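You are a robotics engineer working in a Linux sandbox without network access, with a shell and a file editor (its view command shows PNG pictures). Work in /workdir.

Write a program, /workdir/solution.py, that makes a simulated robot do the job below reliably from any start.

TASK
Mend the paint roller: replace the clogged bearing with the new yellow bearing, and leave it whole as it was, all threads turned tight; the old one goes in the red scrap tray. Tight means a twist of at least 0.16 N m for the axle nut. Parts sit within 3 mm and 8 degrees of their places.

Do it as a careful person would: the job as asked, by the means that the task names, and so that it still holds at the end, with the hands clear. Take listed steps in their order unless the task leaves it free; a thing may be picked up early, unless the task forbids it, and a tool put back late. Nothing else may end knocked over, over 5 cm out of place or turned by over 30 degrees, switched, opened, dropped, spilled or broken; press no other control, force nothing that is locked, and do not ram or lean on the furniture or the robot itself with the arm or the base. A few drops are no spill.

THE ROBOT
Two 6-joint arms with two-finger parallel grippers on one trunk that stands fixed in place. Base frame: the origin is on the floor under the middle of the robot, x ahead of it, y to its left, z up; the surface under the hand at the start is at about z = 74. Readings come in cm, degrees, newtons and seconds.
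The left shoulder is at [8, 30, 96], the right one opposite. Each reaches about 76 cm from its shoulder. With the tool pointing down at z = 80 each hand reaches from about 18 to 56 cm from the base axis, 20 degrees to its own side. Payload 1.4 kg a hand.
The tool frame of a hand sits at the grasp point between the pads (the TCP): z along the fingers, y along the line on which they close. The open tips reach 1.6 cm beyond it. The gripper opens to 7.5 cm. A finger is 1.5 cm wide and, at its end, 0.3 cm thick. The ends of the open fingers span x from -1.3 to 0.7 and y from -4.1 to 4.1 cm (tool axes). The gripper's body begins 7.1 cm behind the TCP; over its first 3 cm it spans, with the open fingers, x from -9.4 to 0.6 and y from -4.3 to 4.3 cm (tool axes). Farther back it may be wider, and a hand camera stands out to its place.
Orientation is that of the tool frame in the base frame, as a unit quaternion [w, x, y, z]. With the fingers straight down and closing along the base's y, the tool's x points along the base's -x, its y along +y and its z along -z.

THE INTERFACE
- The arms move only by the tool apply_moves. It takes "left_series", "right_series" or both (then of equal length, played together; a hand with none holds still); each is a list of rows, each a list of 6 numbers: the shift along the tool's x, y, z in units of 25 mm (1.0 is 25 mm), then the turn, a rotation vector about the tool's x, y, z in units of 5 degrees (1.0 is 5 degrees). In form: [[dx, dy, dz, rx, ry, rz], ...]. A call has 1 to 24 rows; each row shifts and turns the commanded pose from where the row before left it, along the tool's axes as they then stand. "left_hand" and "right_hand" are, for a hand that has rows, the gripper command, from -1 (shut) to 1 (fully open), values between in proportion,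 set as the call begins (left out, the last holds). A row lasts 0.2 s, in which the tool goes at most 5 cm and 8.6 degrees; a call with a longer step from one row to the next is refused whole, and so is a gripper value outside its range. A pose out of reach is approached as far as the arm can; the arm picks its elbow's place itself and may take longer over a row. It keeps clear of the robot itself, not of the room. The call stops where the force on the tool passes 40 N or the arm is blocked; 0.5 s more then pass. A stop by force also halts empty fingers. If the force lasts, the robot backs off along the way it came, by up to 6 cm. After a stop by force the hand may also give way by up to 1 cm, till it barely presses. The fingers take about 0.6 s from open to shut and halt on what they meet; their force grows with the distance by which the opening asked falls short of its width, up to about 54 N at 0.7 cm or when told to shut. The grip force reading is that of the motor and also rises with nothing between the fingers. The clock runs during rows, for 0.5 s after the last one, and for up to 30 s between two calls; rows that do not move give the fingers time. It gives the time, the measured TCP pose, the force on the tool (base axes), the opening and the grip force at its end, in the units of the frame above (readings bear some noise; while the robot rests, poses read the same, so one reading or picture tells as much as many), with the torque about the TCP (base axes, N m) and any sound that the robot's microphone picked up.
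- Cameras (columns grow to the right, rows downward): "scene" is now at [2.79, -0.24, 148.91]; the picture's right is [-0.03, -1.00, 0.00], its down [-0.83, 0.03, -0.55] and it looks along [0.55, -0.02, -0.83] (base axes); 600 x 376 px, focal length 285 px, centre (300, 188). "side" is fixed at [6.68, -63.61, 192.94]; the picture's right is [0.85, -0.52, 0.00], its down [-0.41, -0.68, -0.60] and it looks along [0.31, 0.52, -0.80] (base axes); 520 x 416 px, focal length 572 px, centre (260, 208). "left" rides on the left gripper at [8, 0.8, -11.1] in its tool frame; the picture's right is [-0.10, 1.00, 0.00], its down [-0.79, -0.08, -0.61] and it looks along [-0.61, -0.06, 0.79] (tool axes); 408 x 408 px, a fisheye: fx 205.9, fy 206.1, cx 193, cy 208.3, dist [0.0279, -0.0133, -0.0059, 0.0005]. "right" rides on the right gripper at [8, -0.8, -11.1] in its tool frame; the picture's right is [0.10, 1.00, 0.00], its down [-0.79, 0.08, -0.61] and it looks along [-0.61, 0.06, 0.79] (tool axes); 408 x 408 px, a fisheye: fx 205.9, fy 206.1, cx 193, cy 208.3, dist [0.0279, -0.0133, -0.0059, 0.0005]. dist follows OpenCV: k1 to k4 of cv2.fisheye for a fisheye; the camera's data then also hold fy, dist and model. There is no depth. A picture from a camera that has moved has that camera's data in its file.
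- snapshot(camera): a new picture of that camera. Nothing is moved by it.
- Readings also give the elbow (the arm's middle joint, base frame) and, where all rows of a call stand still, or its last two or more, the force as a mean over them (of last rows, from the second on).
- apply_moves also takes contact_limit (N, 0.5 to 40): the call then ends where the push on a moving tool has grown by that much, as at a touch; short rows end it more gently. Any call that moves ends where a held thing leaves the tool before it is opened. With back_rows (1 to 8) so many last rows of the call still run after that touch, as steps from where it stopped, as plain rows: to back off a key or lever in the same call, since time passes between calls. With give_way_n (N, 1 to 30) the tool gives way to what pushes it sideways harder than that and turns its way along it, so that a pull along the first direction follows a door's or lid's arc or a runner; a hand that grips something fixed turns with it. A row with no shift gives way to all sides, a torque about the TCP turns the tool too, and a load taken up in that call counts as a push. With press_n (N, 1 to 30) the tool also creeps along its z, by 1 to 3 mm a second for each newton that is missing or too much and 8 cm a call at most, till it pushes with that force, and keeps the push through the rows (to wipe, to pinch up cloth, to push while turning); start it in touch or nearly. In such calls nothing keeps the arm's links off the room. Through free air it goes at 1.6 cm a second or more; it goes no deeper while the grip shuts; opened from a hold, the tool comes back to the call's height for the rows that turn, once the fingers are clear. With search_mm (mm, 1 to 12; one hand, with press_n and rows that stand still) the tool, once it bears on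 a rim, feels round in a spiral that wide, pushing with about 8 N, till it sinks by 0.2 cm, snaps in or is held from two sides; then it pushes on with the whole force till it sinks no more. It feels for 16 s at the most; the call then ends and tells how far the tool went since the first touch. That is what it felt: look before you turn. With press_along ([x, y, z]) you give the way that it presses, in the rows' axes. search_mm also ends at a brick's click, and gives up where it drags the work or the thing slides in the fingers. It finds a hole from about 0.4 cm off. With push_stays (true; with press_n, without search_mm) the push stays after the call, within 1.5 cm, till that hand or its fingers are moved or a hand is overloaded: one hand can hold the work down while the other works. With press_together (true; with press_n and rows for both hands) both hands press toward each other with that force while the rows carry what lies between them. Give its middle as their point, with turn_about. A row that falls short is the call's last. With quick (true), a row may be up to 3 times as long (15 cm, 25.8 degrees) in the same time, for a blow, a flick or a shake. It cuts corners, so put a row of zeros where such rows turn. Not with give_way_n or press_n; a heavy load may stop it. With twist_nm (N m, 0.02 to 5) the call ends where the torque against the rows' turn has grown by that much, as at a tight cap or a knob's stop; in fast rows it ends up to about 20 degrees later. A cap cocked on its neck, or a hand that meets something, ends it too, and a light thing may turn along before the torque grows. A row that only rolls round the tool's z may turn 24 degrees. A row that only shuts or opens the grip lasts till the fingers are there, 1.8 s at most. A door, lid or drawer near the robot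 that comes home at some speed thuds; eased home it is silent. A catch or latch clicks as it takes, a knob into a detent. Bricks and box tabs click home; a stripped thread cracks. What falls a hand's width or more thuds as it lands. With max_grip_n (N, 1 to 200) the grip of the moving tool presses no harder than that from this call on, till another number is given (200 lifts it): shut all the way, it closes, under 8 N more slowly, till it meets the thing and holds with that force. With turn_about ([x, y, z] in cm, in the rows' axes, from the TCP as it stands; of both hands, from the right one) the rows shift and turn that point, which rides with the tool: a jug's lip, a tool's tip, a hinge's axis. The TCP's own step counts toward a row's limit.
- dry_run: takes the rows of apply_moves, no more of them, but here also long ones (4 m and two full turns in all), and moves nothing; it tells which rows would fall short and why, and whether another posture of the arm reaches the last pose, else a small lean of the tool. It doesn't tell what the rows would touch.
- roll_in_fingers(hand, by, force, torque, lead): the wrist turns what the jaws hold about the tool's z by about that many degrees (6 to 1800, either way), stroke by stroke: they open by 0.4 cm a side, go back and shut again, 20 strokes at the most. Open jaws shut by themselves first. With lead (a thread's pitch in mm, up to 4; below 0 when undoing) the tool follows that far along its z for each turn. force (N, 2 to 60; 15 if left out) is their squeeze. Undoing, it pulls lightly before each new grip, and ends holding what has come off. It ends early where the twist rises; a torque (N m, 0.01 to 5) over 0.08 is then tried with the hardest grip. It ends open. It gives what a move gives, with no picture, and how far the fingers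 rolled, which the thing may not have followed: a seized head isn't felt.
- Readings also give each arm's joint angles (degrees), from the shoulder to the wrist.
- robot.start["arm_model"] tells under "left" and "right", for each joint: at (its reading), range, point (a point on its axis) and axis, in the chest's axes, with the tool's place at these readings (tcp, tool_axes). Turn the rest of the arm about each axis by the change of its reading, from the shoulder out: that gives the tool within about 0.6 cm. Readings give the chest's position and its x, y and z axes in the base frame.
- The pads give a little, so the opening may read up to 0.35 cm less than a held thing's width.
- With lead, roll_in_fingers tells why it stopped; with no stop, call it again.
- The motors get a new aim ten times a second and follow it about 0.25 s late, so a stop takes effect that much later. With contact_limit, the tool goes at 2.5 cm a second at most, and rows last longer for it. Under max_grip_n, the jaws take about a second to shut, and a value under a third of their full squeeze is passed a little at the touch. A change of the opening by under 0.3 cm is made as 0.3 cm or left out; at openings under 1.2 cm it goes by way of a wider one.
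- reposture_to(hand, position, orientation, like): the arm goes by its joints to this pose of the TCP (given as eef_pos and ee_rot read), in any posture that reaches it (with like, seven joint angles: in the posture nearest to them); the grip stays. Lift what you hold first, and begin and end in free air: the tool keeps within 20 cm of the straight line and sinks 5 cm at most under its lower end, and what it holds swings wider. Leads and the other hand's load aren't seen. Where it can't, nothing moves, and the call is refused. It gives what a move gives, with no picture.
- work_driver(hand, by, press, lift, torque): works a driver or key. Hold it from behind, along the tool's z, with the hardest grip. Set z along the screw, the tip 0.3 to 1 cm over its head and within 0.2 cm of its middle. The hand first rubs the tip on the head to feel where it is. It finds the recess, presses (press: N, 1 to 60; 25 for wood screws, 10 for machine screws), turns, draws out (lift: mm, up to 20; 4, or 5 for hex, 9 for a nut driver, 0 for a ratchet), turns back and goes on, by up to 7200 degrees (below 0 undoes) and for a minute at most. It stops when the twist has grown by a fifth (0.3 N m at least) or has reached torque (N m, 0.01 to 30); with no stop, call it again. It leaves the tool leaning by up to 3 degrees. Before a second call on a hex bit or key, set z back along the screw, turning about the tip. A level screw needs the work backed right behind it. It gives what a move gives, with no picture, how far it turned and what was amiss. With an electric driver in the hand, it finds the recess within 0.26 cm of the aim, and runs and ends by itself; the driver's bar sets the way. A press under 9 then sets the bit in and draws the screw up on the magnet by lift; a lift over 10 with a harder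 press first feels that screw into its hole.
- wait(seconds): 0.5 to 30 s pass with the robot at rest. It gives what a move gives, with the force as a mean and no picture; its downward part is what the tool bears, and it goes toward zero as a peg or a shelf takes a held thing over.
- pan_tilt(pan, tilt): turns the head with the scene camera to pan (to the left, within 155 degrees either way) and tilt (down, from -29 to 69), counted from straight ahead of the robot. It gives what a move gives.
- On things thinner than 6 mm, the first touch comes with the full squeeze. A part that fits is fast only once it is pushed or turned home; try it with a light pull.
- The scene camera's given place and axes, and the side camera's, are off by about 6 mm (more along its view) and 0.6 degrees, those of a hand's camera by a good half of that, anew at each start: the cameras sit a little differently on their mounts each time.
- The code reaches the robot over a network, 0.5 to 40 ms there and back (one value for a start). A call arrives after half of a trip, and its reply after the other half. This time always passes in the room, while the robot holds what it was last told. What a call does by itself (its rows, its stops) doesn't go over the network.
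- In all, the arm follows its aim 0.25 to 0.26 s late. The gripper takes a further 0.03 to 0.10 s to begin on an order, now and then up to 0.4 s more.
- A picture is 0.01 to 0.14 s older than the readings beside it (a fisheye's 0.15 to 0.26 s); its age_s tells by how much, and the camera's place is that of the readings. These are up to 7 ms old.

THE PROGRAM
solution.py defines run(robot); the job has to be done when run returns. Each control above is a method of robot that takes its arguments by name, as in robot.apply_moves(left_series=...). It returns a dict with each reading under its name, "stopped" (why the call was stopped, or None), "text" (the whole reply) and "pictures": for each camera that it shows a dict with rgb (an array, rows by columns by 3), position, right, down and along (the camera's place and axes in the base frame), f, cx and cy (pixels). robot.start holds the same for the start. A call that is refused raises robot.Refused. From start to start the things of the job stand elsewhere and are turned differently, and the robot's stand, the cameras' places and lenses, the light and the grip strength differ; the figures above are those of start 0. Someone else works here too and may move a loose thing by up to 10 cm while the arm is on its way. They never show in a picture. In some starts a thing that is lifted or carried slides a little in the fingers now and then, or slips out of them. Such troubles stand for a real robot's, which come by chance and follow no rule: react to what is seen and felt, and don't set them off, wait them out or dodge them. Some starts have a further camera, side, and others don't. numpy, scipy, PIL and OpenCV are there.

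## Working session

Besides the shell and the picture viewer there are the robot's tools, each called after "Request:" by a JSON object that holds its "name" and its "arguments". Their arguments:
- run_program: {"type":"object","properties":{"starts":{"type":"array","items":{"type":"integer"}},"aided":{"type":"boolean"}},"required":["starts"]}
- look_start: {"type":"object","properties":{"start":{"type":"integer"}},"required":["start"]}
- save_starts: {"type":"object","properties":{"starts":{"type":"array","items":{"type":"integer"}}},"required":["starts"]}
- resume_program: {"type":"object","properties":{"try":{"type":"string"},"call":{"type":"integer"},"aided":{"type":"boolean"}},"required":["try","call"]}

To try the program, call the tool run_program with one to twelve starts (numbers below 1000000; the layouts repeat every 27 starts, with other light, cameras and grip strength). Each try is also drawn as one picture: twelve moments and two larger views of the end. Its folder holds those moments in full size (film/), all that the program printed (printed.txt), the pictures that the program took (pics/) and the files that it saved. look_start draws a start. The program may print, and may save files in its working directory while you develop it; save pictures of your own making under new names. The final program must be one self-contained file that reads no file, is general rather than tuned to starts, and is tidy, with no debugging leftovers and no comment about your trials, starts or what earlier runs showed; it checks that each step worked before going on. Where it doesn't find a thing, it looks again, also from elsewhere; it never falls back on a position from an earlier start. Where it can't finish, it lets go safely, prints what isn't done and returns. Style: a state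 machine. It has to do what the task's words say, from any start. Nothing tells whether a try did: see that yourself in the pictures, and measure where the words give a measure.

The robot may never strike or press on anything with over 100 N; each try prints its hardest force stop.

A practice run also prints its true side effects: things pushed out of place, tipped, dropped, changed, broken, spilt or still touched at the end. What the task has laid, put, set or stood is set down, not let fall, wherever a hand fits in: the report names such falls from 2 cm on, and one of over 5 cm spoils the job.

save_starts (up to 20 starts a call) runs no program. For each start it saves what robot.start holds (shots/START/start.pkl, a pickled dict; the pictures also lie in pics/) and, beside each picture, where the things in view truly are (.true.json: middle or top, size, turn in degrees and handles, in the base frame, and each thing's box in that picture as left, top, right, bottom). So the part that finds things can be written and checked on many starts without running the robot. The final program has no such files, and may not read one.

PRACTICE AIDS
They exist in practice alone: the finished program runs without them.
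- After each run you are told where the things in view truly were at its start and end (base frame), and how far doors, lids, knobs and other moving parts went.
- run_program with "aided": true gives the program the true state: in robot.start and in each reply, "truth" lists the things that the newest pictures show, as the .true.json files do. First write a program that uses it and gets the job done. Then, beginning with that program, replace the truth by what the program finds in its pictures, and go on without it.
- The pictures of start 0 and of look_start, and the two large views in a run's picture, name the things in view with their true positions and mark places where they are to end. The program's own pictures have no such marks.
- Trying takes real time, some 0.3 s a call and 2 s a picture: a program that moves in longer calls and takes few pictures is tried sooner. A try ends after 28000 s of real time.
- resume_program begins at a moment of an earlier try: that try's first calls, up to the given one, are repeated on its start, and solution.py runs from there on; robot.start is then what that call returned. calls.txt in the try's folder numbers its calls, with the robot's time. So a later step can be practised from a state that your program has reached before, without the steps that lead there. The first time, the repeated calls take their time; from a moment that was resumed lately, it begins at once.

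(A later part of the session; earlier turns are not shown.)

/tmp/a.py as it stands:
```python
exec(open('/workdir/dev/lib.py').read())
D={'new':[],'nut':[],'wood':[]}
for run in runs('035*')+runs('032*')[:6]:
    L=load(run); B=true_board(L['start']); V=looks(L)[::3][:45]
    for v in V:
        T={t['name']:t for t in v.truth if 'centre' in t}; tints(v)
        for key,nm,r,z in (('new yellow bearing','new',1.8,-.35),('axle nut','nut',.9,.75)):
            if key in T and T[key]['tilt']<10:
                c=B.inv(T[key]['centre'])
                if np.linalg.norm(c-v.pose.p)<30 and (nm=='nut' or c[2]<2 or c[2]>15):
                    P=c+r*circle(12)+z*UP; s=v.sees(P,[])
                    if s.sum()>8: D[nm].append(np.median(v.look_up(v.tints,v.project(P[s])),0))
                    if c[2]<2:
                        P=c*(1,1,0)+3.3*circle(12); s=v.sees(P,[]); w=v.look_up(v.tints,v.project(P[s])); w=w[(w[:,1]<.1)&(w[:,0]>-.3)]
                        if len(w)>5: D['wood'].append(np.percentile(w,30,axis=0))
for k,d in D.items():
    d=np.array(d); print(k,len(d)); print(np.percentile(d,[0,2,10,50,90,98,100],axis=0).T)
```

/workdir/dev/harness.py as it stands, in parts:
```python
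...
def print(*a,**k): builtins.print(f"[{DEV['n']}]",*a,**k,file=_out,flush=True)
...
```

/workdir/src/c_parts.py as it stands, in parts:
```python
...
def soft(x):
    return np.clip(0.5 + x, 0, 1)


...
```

```bash
cd /workdir && cat >> /tmp/a.py <<'E'
for k in (0,0.3,0.45,0.6):
    def g(green,blue,light): return np.maximum(soft((-0.22+k*np.minimum(light,0) - blue) / 0.25), soft((light - 0.35) / 0.2) * soft((0.15 - blue) / 0.1)) * soft((green + 0.25) / 0.15)
    print(k,{n:(np.round((g(*np.array(d).T)>.5).mean(),3),np.round((g(*np.array(d).T)>.35).mean(),3)) for n,d in D.items()})
E
python3 /tmp/a.py | tail -4 | sed 's/np.float64//g'; cat dev/ed.py; cat dev/mock.py | head -120
```

```text
0 {'new': ((0.989), (1.0)), 'nut': ((0.973), (0.979)), 'wood': ((0.063), (0.07))}
0.3 {'new': ((0.989), (1.0)), 'nut': ((0.973), (0.979)), 'wood': ((0.018), (0.026))}
0.45 {'new': ((0.989), (1.0)), 'nut': ((0.973), (0.979)), 'wood': ((0.0), (0.004))}
0.6 {'new': ((0.989), (1.0)), 'nut': ((0.973), (0.979)), 'wood': ((0.0), (0.0))}
def sub(f,a,b):
    s=open('/workdir/src/'+f).read(); assert s.count(a)==1,(f,a,s.count(a)); open('/workdir/src/'+f,'w').write(s.replace(a,b))
def cut(f,a,b,new):
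    s=open('/workdir/src/'+f).read(); assert s.count(a)==1,(f,a,s.count(a)); i=s.index(a); j=s.index(b,i); open('/workdir/src/'+f,'w').write(s[:i]+new+s[j:])
# mock.py START [fault ...]: runs the job's logic on ideal kinematics with a toy world (no pictures)
import sys,time,traceback
exec(open('/workdir/dev/lib.py').read())
def mock(n,faults=(),seed=None):
    rnd=np.random.default_rng(seed)
    S=pickle.load(open(f'/workdir/shots/{n}/start.pkl','rb'))
    T={t['name']:t for f in sorted(glob.glob(f'/workdir/shots/{n}/pics/*.true.json')) for t in json.load(open(f))['things']}
    B=true_board({'truth':list(T.values())})
    if seed is not None: B=B.nudged(np.r_[rnd.normal(0,.5,2),rnd.normal(0,.2),0,0,rnd.normal(0,.7)])
    W={p.name:upright(0,0,p.seat) for p in roller_parts()}; PT={p.name:p for p in roller_parts()}
    W['new bearing']=upright(*B.inv(T['new yellow bearing']['centre'])[:2],0) if 'new yellow bearing' in T else upright(2,-21,0)
    off={s:rnd.normal(0,1,6)*[.5,.5,.3,1.8,1.6,2.2]*(seed is not None) for s in('left','right')}
    class R:
        start=S; n=0; reply=dict(S); held={}; nut=0.0; on=True; lifts=0
        class Refused(Exception): pass
        K={s:Kinematics(S,s) for s in('left','right')}
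        q={s:np.array(S[s+'_joint angles'])[REAL_JOINTS] for s in K}; c=dict(q); cmd={}
        def wait(s,**k): return s.reply
        pan_tilt=wait
        def snapshot(s,camera): return dict(pictures=S['pictures'])
        def apply_moves(s,**k):
            s.n+=1; side='left' if 'left_series' in k else 'right'; K=s.K[side]; r=s.reply=dict(s.reply); r['stopped']=None
            tool=B.inv@K.pose(s.q[side]+off[side]); g=k.get(side+'_hand')
            if g is not None:
                if g>-1:
                    r[side+'_width']=(g+1)*3.75
                    if side in s.held:
                        nm,_=s.held.pop(side); p=W[nm].p
                        z=(14+min(s.nut,.87) if nm=='nut' else PT[nm].seat) if np.hypot(*p[:2])<1 else .4 if p[1]<-46 else 0
                        if p[2]-z>.8: print('  FELL',nm,p)
                        W[nm]=upright(*p[:2]*(z<1)+(rnd.normal(0,.2,2) if seed is not None and z==0 else 0),z)
                elif side not in s.held:
                    r[side+'_width']=0.0
                    for nm,p in W.items():
                        d=tool(PAD)-p.p
                        if abs(np.hypot(*d[:2])-PT[nm].wall)<.8 and abs(d[2]-PT[nm].pinch)<.55: s.held[side]=(nm,tool.inv@p); r[side+'_width']=PT[nm].width
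            r[side+'_ft_torque']=[0,0,0]
            for row in k[side+'_series']:
                assert np.linalg.norm(row[:3])<=2.001 and np.linalg.norm(row[3:])<=8.6/5+1e-3
                s.cmd[side]=s.cmd.get(side,K.pose(s.q[side]))@Pose(np.array(row[:3])*2.5,turn(np.array(row[3:])*5))
                s.c[side]=K.solve(s.cmd[side],s.c[side])[0]; f=Arm.FRICTION*.9; s.q[side]=np.clip(s.q[side],s.c[side]-f,s.c[side]+f)
                new=B.inv@K.pose(s.q[side]+off[side]); assert s.q[side][3]<88.5,s.q[side]
                if side in s.held:
                    nm,g=s.held[side]; was=W[nm].p[2]; W[nm]=new@g
                    if nm=='nut' and np.hypot(*W[nm].p[:2])<1 and W[nm].p[2]<15.8:
                        s.nut=min(s.nut+wrapped(heading_of(new)-heading_of(tool))*.15/360,.9)
                        if s.nut<.86: W[nm]=upright(0,0,14+max(s.nut,0))
                        if s.nut<0:
                            r[side+'_ft_torque']=[0,0,-s.nut*50]
                            if 'twist_nm' in k and -s.nut*50>.2: r['stopped']='torque grew'; s.cmd.pop(side); break
                    if was<PT[nm].seat*(np.hypot(*W[nm].p[:2])<1)+1.2<=W[nm].p[2]:
                        s.lifts+=1
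                        if f'drop{s.lifts}' in faults:
                            s.held.pop(side); p=W[nm].p; r[side+'_width']=0.0; r['stopped']='held thing left'; s.cmd.pop(side)
                            W[nm]=upright(0,0,14.87 if nm=='nut' else PT[nm].seat) if np.hypot(*p[:2])<1 else upright(p[0]+1,p[1]-1,0); break
                tool=new
            P=K.pose(s.q[side]); x,y,z,w=Rotation.from_matrix(P.R).as_quat(); a=np.zeros(7); a[REAL_JOINTS]=s.q[side]
            r[side+'_eef_pos']=P.p; r[side+'_ee_rot']=[w,x,y,z]; r[side+'_joint angles']=a
            return r
    class V: pass
    def take_view(self,solids):
        self.state[:6]=off[self.side]; v=V(); v.tool=self.pose; v.pose=v.tool@self.mount; v.agreement=.9; return v
    def fit(self,view,guess,spread,solids=(),pivot=0):
        t=W[self.name]; ok=np.linalg.norm(t.p-guess.p)<.5+3*max(spread[:3]); return (Pose(t.p,turn(np.cross(guess.R[:,2],t.R[:,2])*57.3)@guess.R) if ok else guess),.9*ok,.9*ok
    Arm.take_view=take_view; Arm.calibrate_mount=lambda s:True; Part.fit=fit; Part.likely_places=lambda s,v,so:[W[s.name].p]
    G=globals(); G['find_board']=lambda *a:B; G['find_tray']=lambda *a:upright(8,-51.5,0); Job.tray_is_there=lambda s,h:True
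    def settle(self,pose,within=0,height=0,tip=Pose(),tries=0):
        q=self.joints_for(pose@tip.inv)[0]; self.play([q]); r.q[self.side]=q; self.play([],1); self.aim=self.read_joints(); return np.zeros(6)
    Arm.settle=settle
    r=R(); job=Job(r); log=[]
    def shove(nm):
        for _ in range(200):
            a=rnd.uniform(0,7); p=W[nm].p+rnd.uniform(3,10)*np.array([np.cos(a),np.sin(a),0]); rad=PT[nm].radius
            if inset(BOARD,p)>rad+.3 and inset(PLATE,p)<-rad-1 and inset((3,13,-56.5,-46.5),p)<-rad-1 and all(np.linalg.norm((p-q.p)[:2])>rad+PT[k].radius+1 for k,q in W.items() if k!=nm):
                log.append(f'MOVED {nm[:3]} {p[0]:.1f},{p[1]:.1f}'); W[nm]=upright(*p); return
    G['print']=lambda *a,**k: log.append('{'+' '.join(map(str,a))[:70].replace('Trouble: ','').replace('the ','')+'}') if not str(a[0]).startswith('Done') else log.append('DONE')
    for name in('set_down','approach'):
        for h in job.hands:
            def wrap(f=getattr(h,name),name=name,h=h):
                def g(*a,**k):
                    if name=='set_down': log.append(f'{h.side[0]}:{h.held.name[:3]}>{a[0][0]:.0f},{a[0][1]:.0f}')
                    elif f'move_{a[0].name[:3]}' in faults and a[0] not in job.bench.stack: faults.remove(f'move_{a[0].name[:3]}'); shove(a[0].name)
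                    return f(*a,**k)
                return g
            setattr(h,name,wrap())
    t=time.time(); faults0=list(faults)
    try: job.run()
    except Exception: traceback.print_exc()
    del G['print']; print('OK ' if 'DONE' in log else 'BAD',n,seed,faults0,job.hand.side,r.n,'calls %.0fs'%(time.time()-t),' '.join(log),'|',' '.join('%.1f'%p.p[2] for p in W.values()))
HARD=(2,3,11,12,13,21,21,23,26)
if sys.argv[1]=='stress':
    starts=sorted(int(d.split('/')[-1]) for d in glob.glob('/workdir/shots/*'))
    for seed in (range(int(sys.argv[2]),int(sys.argv[3])) if ',' not in sys.argv[2] else [int(x) for x in sys.argv[2].split(',') if x]):
        g=np.random.default_rng(seed+10**6); n=g.choice(starts if g.random()<.5 else [n for n in starts if n%27 in HARD]); f=[]
        if g.random()<.85: f.append('move_'+g.choice(['new','sle','end','nut','clo']))
        if g.random()<.15: f.append('drop%d'%g.integers(1,12))
        mock(int(n),f,seed); sys.stdout.flush()
else:
    for a in sys.argv[1].split(','): mock(int(a),list(sys.argv[2:]))
```

```bash
cd /workdir; cat src/a_geom.py src/b_board.py
```

```text
from contextlib import suppress

import cv2
import numpy as np
from scipy.ndimage import map_coordinates
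from scipy.spatial.transform import Rotation

UP = np.array([0.0, 0.0, 1.0])
FINGERS_DOWN = np.diag([-1.0, 1.0, -1.0])
REAL_JOINTS = [0, 1, 3, 4, 5, 6]


# ---------------------------------------------------------------- geometry

def unit(v):
    v = np.asarray(v, float)
    return v / np.maximum(np.linalg.norm(v, axis=-1, keepdims=True), 1e-12)


def turn(vector):
    """The matrix of a rotation vector in degrees."""
    return cv2.Rodrigues(np.radians(np.asarray(vector, float)))[0]


def turn_of(matrix):
    """The rotation vector, in degrees, of a matrix."""
    return np.degrees(Rotation.from_matrix(matrix).as_rotvec())


def angle_between(a, b):
    return float(np.degrees(np.arccos(np.clip(unit(a) @ unit(b), -1, 1))))


class Pose:
    """A place p and axes R; `a @ b` chains two poses, `a(points)` maps points."""

    def __init__(self, p=(0, 0, 0), R=np.eye(3)):
        self.p, self.R = np.array(p, float), np.array(R, float)

    def __matmul__(self, other):
        return Pose(self(other.p), self.R @ other.R)

    def __call__(self, points):
        return np.asarray(points, float) @ self.R.T + self.p

    @property
    def inv(self):
        return Pose(-self.R.T @ self.p, self.R.T)

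    def shifted(self, by):
        return Pose(self.p + by, self.R)

    def nudged(self, step):
        """Shifted by step[:3] and turned about its own place by step[3:], in the outer axes."""
        return Pose(self.p + step[:3], turn(step[3:]) @ self.R)

    def step_to(self, other):
        return np.r_[other.p - self.p, turn_of(other.R @ self.R.T)]


def upright(x, y, z, heading=0.0):
    return Pose((x, y, z), turn([0, 0, heading]))


def tool_axes(heading, lean=0.0):
    """Fingers down, the camera behind them as seen along `heading`; `lean` points them ahead."""
    return turn([0, 0, heading]) @ turn([0, -lean, 0]) @ FINGERS_DOWN


def wrapped(angle):
    return (angle + 180) % 360 - 180


def heading_of(tool):
    return np.degrees(np.arctan2(-tool.R[0, 1], tool.R[1, 1]))


def derivative(function, size, step=1e-2):
    """The Jacobian at zero of a function of `size` numbers, along a new last axis."""
    base = function(np.zeros(size))
    return np.stack([(function(e * step) - base) / step for e in np.eye(size)], -1)


class Cylinder:
    """A solid about the z axis of a pose."""

    def __init__(self, pose, radius, low, high):
        self.pose, self.radius, self.low, self.high = pose, radius, low, high

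    def distance(self, points):
        x, y, z = self.pose.inv(points).T
        return np.maximum(np.hypot(x, y) - self.radius, np.maximum(self.low - z, z - self.high))

    def hides(self, points, eye, depth=1.0):
        """Which lines of sight meet it, up to `depth` times the way to their points."""
        eye = self.pose.inv(eye)
        way = self.pose.inv(points) - eye
        ends = np.sort((np.array([self.low + 0.01, self.high - 0.01]) - eye[2]) / (way[:, 2:] + 1e-9), axis=1)
        first, last = np.maximum(ends[:, 0], 0), np.minimum(ends[:, 1], depth)
        nearest = np.clip(-(way[:, :2] @ eye[:2]) / ((way[:, :2] ** 2).sum(1) + 1e-9), first, last)
        return (first < last) & (np.linalg.norm(eye[:2] + way[:, :2] * nearest[:, None], axis=1) < self.radius - 0.01)


class Box:
    """A solid between two corners, along the axes of a pose."""

    def __init__(self, pose, low, high):
        self.pose, self.corners = pose, np.array([low, high], float)

    def distance(self, points):
        points = self.pose.inv(points)
        return np.maximum(self.corners[0] - points, points - self.corners[1]).max(1)

    def hides(self, points, eye, depth=1.0):
        eye = self.pose.inv(eye)
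        ends = np.sort((self.corners - eye)[:, None] / (self.pose.inv(points) - eye + 1e-9), axis=0)
        return np.maximum(ends[0].max(1), 0) < np.minimum(ends[1].min(1), depth)


class Kinematics:
    def __init__(self, start, side):
        model = start["arm_model"][side]
        chest = Pose(start["chest position"], np.array(start["chest axes"]).T)
        self.home = np.array(model["at"])[REAL_JOINTS]
        self.limits = np.array(model["range"])[REAL_JOINTS]
        self.points = chest(np.array(model["point"])[REAL_JOINTS])
        self.axes = unit(np.array(model["axis"])[REAL_JOINTS] @ chest.R.T)
        self.tool = chest @ Pose(model["tcp"], Rotation.from_matrix(np.array(model["tool_axes"]).T).as_matrix())

    def chain(self, q):
        """The tool's pose, and each joint's place and axis."""
        link, points, axes = Pose(), [], []
        for point, axis, angle in zip(self.points, self.axes, q - self.home):
            points.append(link(point))
            axes.append(link.R @ axis)
            R = turn(axis * angle)
            link = link @ Pose(point - R @ point, R)
        return link @ self.tool, np.array(points), np.array(axes)

    def pose(self, q):
        return self.chain(q)[0]

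    def solve(self, goal, seed):
        """The joint angles nearest to `seed` for a pose, and whether they get there."""
        q = np.array(seed, float)
        for _ in range(40):
            pose, points, axes = self.chain(q)
            error = pose.step_to(goal)
            if np.abs(error).max() < 2e-3:
                return q, True
            J = np.vstack([np.radians(np.cross(axes, pose.p - points)).T, axes.T])
            step = np.linalg.solve(J.T @ J + 1e-4 * np.eye(6), J.T @ error)
            q += step * min(1.0, 20 / np.abs(step).max())
            q[2] = max(q[2], 5.0)
        return q, False

    def margin(self, q):
        """Degrees left to the nearest joint limit or to a stretched elbow."""
        return min((q - self.limits[:, 0]).min(), (self.limits[:, 1] - q).min(), (q[2] - 20) / 2)


# ---------------------------------------------------------------- pictures

class View:
    """A picture with its lens and its camera's pose."""

    def __init__(self, picture):
        self.rgb = np.asarray(picture["rgb"], np.float32)
        axes = np.array([picture["right"], picture["down"], picture["along"]]).T
        self.pose = Pose(picture["position"], Rotation.from_matrix(axes).as_matrix())
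        self.focal = np.array([picture["f"], picture.get("fy", picture["f"])])
        self.centre = np.array([picture["cx"], picture["cy"]]) - 0.5
        self.fisheye = picture["dist"] if picture.get("model") == "fisheye" else None
        self.free = np.ones(self.rgb.shape[:2], bool)
        self.tints = None

    def bend(self, angle):
        k, a = self.fisheye, angle * angle
        return 1 + a * (k[0] + a * (k[1] + a * (k[2] + a * k[3])))

    def project(self, points, pose=None):
        pose = pose or self.pose
        X = (np.asarray(points, float) - pose.p) @ pose.R
        if self.fisheye is None:
            return X[..., :2] / np.maximum(X[..., 2:], 1e-3) * self.focal + self.centre
        r = np.hypot(X[..., 0], X[..., 1]) + 1e-12
        angle = np.minimum(np.arctan2(r, X[..., 2]), 1.5)
        return X[..., :2] * (angle * self.bend(angle) / r)[..., None] * self.focal + self.centre

    def rays(self, pixels):
        m = (np.asarray(pixels, float) - self.centre) / self.focal
        if self.fisheye is None:
            return unit(np.concatenate([m, np.ones_like(m[..., :1])], -1)) @ self.pose.R.T
        bent = np.linalg.norm(m, axis=-1, keepdims=True) + 1e-12
        angle = bent
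        for _ in range(6):
            angle = bent / self.bend(angle)
        return np.concatenate([m * np.sin(angle) / bent, np.cos(angle)], -1) @ self.pose.R.T

    def on_level(self, pixels, z):
        rays = self.rays(pixels)
        return self.pose.p + rays * (z - self.pose.p[2]) / np.minimum(rays[..., 2:], -1e-3)

    def look_up(self, image, pixels, outside=0):
        i = np.round(pixels).astype(int)
        h, w = image.shape[:2]
        inside = (i[..., 0] >= 0) & (i[..., 0] < w) & (i[..., 1] >= 0) & (i[..., 1] < h)
        values = image[np.clip(i[..., 1], 0, h - 1), np.clip(i[..., 0], 0, w - 1)]
        values[~inside] = outside
        return values

    def sees(self, points, solids, pose=None):
        pose = pose or self.pose
        seen = self.look_up(self.free, self.project(points, pose), False)
        for solid in solids:
            seen &= ~solid.hides(points, pose.p, 0.965)
        return seen

    def normals(self, points, tangents, outward, pose=None):
        """The unit directions in the picture that cross edges outward."""
        pixels = self.project(points, pose)
        along = self.project(points + 0.01 * tangents, pose) - pixels
        normals = unit(np.c_[along[:, 1], -along[:, 0]])
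        side = ((self.project(points + 0.01 * outward, pose) - pixels) * normals).sum(1)
        return normals * np.where(side < 0, -1, 1)[:, None]


def blur(image, sigma):
    return cv2.GaussianBlur(np.asarray(image, np.float32), (0, 0), sigma)


def sample(image, pixels):
    return map_coordinates(image, [pixels[..., 1], pixels[..., 0]], order=1, mode="nearest")


def line_points(a, b, count):
    a, b = np.array(a, float), np.array(b, float)
    return a + (b - a) * ((np.arange(count) + 0.5) / count)[:, None]


def steepest_drop(image, pixels, normals, reach, least):
    """How far along each normal the image falls most steeply, and where there is such an edge.

    In an image with several channels, the fall is from the colour inside to the colour outside.
    """
    t = np.arange(-reach - 1, reach + 1.01, 0.25)
    line = pixels[:, None] + normals[:, None] * t[None, :, None]
    beside = np.c_[-normals[:, 1], normals[:, 0]][:, None]
    profile = np.stack([sum(sample(channel, line + beside * k) for k in (-1, 0, 1)) / 3
                        for channel in np.moveaxis(np.atleast_3d(image), 2, 0)], -1)
    way = unit(profile[:, 0] - profile[:, -1]) if image.ndim == 3 else np.ones((len(pixels), 1))
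    drop = np.einsum("ptc,pc->pt", profile[:, :-6] - profile[:, 6:], way)
    k = np.clip(drop.argmax(1), 1, drop.shape[1] - 2)
    a, b, c = (drop[np.arange(len(k)), k + d] for d in (-1, 0, 1))
    peak = np.clip(0.5 * (a - c) / np.minimum(a - 2 * b + c, -1e-6), -1, 1)
    return t[3:-3][k] + 0.25 * peak, (b >= a) & (b >= c) & (b > least)


def fit_outline(view, outline, spread, inside, edges, least, weight, stages=((4, 1.5), (3, 0.8), (2, 0.4), (2, 0.3))):
    """Fits a model's outline to a picture, from a guess with the covariance `spread`.

    outline(step) gives what is in sight after a step from the guess: a function from steps to its pixels, and the
    normals. A random search on the image `inside`, high within the outline, comes first; then the `edges` refine it.
    Returns the step, the information on it, and the share of the outline that lies on an edge.
    """
    size = len(spread)
    prior, step = np.linalg.inv(spread), np.zeros(size)
    pixels_at, normals = outline(step)
    if len(normals) < 20:
        return step, np.zeros((size, size)), 0.0
    if inside is not None:
        pixels, J, random = pixels_at(step)[::2], derivative(pixels_at, size)[::2], np.random.default_rng(0)
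        for width, margin in ((1.3, 3), (0.4, 2), (0.15, 1.5)):
            trials = step + random.multivariate_normal(np.zeros(size), spread * width ** 2, 2000)
            moved, across = pixels + np.einsum("pij,tj->tpi", J, trials), margin * normals[::2]
            contrast = (view.look_up(inside, moved - across) - view.look_up(inside, moved + across)).mean(1)
            step = trials[(contrast - 0.004 * np.einsum("ti,ij,tj->t", trials, prior, trials)).argmax()]
    for reach, scale in stages:
        pixels_at, normals = outline(step)
        if len(normals) < 20:
            return step, np.zeros((size, size)), 0.0
        offsets, found = steepest_drop(edges, pixels_at(step), normals, reach, least)
        A = np.einsum("pi,pij->pj", normals, derivative(lambda d: pixels_at(step + d), size))[found]
        more, b = np.zeros(size), offsets[found]
        for _ in range(8):
            w = weight / (1 + ((b - A @ more) / scale) ** 2)
            information = A.T @ (A * w[:, None])
            more = np.linalg.solve(information + prior, A.T @ (w * b) - prior @ step)
        step = step + more
    return step, information, (np.abs(b - A @ more) < 0.75).sum() / max(len(normals), 30)


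# ---------------------------------------------------------------- the board and the fingers in a picture
# Work frame: the origin is on the board's top under the axle, x points along the handle, z up.

BOARD_HEIGHT = 74.9                # about, in the base frame
BOARD = (-8.0, 26.0, -57.0, 5.0)
PLATE = (-3.48, 19.05, -3.98, 3.98)
TABLE_TOP, PLATE_TOP = -0.9, 0.8
HANDLE, HANDLE_HEIGHT = (7.0, 19.0, -1.2, 1.2), 9.3
BOARD_EDGE_Z = (-0.37, 0.0)        # the height of the outline where a side faces the camera, and where not
PLATE_EDGE_Z = (0.54, PLATE_TOP)

# A finger's outline in the tool frame, y counted outward from its pad.
FINGER_BACK = np.array([[-0.77, 0, 0.95], [-1.67, 0, -0.1], [-2.32, 0, -1.15], [-3.07, 0, -2.35]])
FINGER_FRONT = np.array([[0.86, 0.165, 0.75], [0.86, 0.45, -1.05], [0.86, 0.786, -2.15],
                         [0.86, 1.476, -3.75], [0.86, 2.016, -5.05]])


def slab_edges(bounds, heights, spacing, eye):
    """Points on the outline of a flat box, and their outward normals."""
    x0, x1, y0, y1 = bounds
    corners = np.array([(x0, y0), (x1, y0), (x1, y1), (x0, y1), (x0, y0)])
    points, normals = [], []
    for a, b in zip(corners[:-1], corners[1:]):
        outward = unit([b[1] - a[1], a[0] - b[0], 0])
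        z = heights[0] if (eye[:2] - a) @ outward[:2] > 0 else heights[1]
        points.append(line_points((*a, z), (*b, z), int(np.linalg.norm(b - a) / spacing))[1:-1])
        normals.append(np.tile(outward, (len(points[-1]), 1)))
    return np.vstack(points), np.vstack(normals)


def woodiness(view):
    warmth = (view.rgb[..., 0] - view.rgb[..., 2]) / (view.rgb.sum(2) + 30)
    return blur(np.clip((warmth - 0.03) / 0.12, 0, 1), 1.2)


def inset(bounds, points):
    """How far points lie inside a rectangle."""
    x0, x1, y0, y1 = bounds
    x, y = points[..., 0], points[..., 1]
    return np.minimum(np.minimum(x - x0, x1 - x), np.minimum(y - y0, y1 - y))


def level_grid(bounds, spacing, z=0.0):
    x0, x1, y0, y1 = bounds
    x, y = np.meshgrid(np.arange(x0, x1 + 1e-6, spacing), np.arange(y0, y1 + 1e-6, spacing), indexing="ij")
    return np.stack([x, y, np.full(x.shape, float(z))], -1)


def mean_over(image, region):
    """At each pixel, the image's mean over a region about it."""
    return cv2.filter2D(np.asarray(image, np.float32), -1, region / region.sum())


def find_board(view, robot_solids):
    """The work frame in the base frame, from a picture of the head's camera, or None."""
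    grid = level_grid((-40, 130, -110, 110), 1.0, BOARD_HEIGHT)
    seen = view.sees(grid.reshape(-1, 3), robot_solids(Pose())).reshape(grid.shape[:2])
    wood = np.where(seen, view.look_up(woodiness(view), view.project(grid)), 0.5)
    bluish = blur(np.clip(5 * (view.rgb[..., 2] - view.rgb[..., 0]) / (view.rgb.sum(2) + 30) - 0.5, 0, 1), 1.0)
    blue = view.look_up(bluish, view.project(grid + HANDLE_HEIGHT * UP))
    best, board = -1.0, None
    for heading in range(0, 360, 3):
        near = upright(0, 0, 0, heading).inv(level_grid((-66, 66, -66, 66), 1.0))
        edge, plate = inset(BOARD, near), inset(PLATE, near)
        score = (mean_over(wood, abs(edge - 2) < 2) - mean_over(wood, abs(edge + 2) < 2)
                 + 0.4 * (mean_over(wood, edge > 0) - mean_over(wood, plate > 0)) + mean_over(blue, inset(HANDLE, near) > 0))
        if score.max() > best:
            best, board = score.max(), upright(*grid.reshape(-1, 3)[score.argmax()], heading)

    camera = board.inv @ view.pose
    H = derivative(lambda d: camera.step_to(Pose().nudged(d).inv @ camera), 6)
    spread = np.eye(9) * 1e-4
    spread[:6, :6] = H @ np.diag(np.array([1.2, 1.2, 0.7, 0.5, 0.5, 2.0]) ** 2) @ H.T
    solids = frame_solids(Pose()) + [Cylinder(Pose(), 2.8, 3, 15)] + robot_solids(board)
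    step, _, agreement = fit_camera(view, camera, np.zeros(3), spread, solids)
    fitted = view.pose @ camera.nudged(step[:6]).inv
    if agreement > 0.55:
        return upright(*fitted.p[:2], (fitted.p[2] + 2 * BOARD_HEIGHT) / 3, turn_of(fitted.R)[2])


def fit_camera(view, camera, plate, spread, solids):
    """Fits a camera's pose and the base plate's place (x, y, heading) to the edges of the board and the plate."""
    board_points, board_normals = slab_edges(BOARD, BOARD_EDGE_Z, 0.7, camera.p)
    plate_points, plate_normals = slab_edges(PLATE, PLATE_EDGE_Z, 0.4, camera.p)
    outward = np.vstack([board_normals, -plate_normals])

    def points_at(step):
        x, y, heading = plate + step[6:]
        return np.vstack([board_points, upright(x, y, 0, heading)(plate_points)])

    def outline(step):
        points, pose = points_at(step), camera.nudged(step[:6])
        seen = view.sees(points, solids, pose)
        normals = view.normals(points, np.cross(outward, UP), outward, pose)[seen]
        return lambda s: view.project(points_at(s)[seen], camera.nudged(s[:6])), normals

    rough = np.trace(spread[3:6, 3:6]) > 0.8 or np.trace(spread[:3, :3]) > 0.2
    warmth = blur(view.rgb[..., 0] - view.rgb[..., 2], 0.7)
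    return fit_outline(view, outline, spread, woodiness(view) if rough else None, warmth, 12, 3.0,
                       ((6, 2.5), (4, 1.5), (3, 0.8), (2, 0.4), (2, 0.3)))


def fit_mount(view, given, width):
    """The camera's true pose in the tool frame, from the outline of the open fingers, and the share that agrees."""
    points, tangents, outward = [], [], []
    for side in (-1, 1):
        for edge, out in ((FINGER_BACK, -side), (FINGER_FRONT, side)):
            corners = (edge + [0, width / 2, 0]) * [1, side, 1]
            for a, b in zip(corners[:-1], corners[1:]):
                points.append(line_points(a, b, 6))
                tangents.append(np.tile(unit(b - a), (6, 1)))
                outward.append(np.tile([0.0, out, 0.0], (6, 1)))
    points, tangents, outward = np.vstack(points), np.vstack(tangents), np.vstack(outward)

    def outline(step):
        return lambda s: view.project(points, given.nudged(s)), view.normals(points, tangents, outward, given.nudged(step))

    darkness = -blur(np.minimum(view.rgb.mean(2), 110), 0.7)
    step, _, agreement = fit_outline(view, outline, np.eye(6), None, darkness, 12, 1 / 6,
                                     ((14, 4), (8, 2), (4, 1), (3, 0.5), (3, 0.5)))
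    return given.nudged(step), agreement


def hand_mask(view, mount, width):
    """The pixels of a hand camera that lie in the lens's circle and are not covered by the gripper."""
    h, w = view.rgb.shape[:2]
    covered = np.zeros((h, w), np.uint8)
    for side in (-1, 1):
        finger = np.vstack([[[0.2, 0, 1.6], [0.8, 0.2, 1.6]], FINGER_FRONT, [[0.86, 2.5, -7.0], [0.86, 0, -7.0], [-6, 0, -6.0]],
                            FINGER_BACK[::-1]])
        outline = view.project((finger + [0, width / 2, 0]) * [1, side, 1], mount)
        cv2.fillConvexPoly(covered, cv2.convexHull(np.round(outline).astype(np.int32)), 1)
    rail = view.project(line_points((0.8, -7, -6.6), (0.8, 7, -6.6), 15), mount)
    body = np.vstack([rail, [[rail[-1, 0] - 40, h], [rail[0, 0] + 40, h]]])
    cv2.fillPoly(covered, [np.round(body).astype(np.int32)], 1)
    rows, columns = np.mgrid[:h, :w]
    in_circle = np.hypot(columns - view.centre[0], rows - view.centre[1]) < 1.04 * view.focal[0]
    in_circle &= (np.minimum(rows, h - 1 - rows) > 3) & (np.minimum(columns, w - 1 - columns) > 3)
    return in_circle & (cv2.dilate(covered, np.ones((5, 5), np.uint8)) == 0)
```

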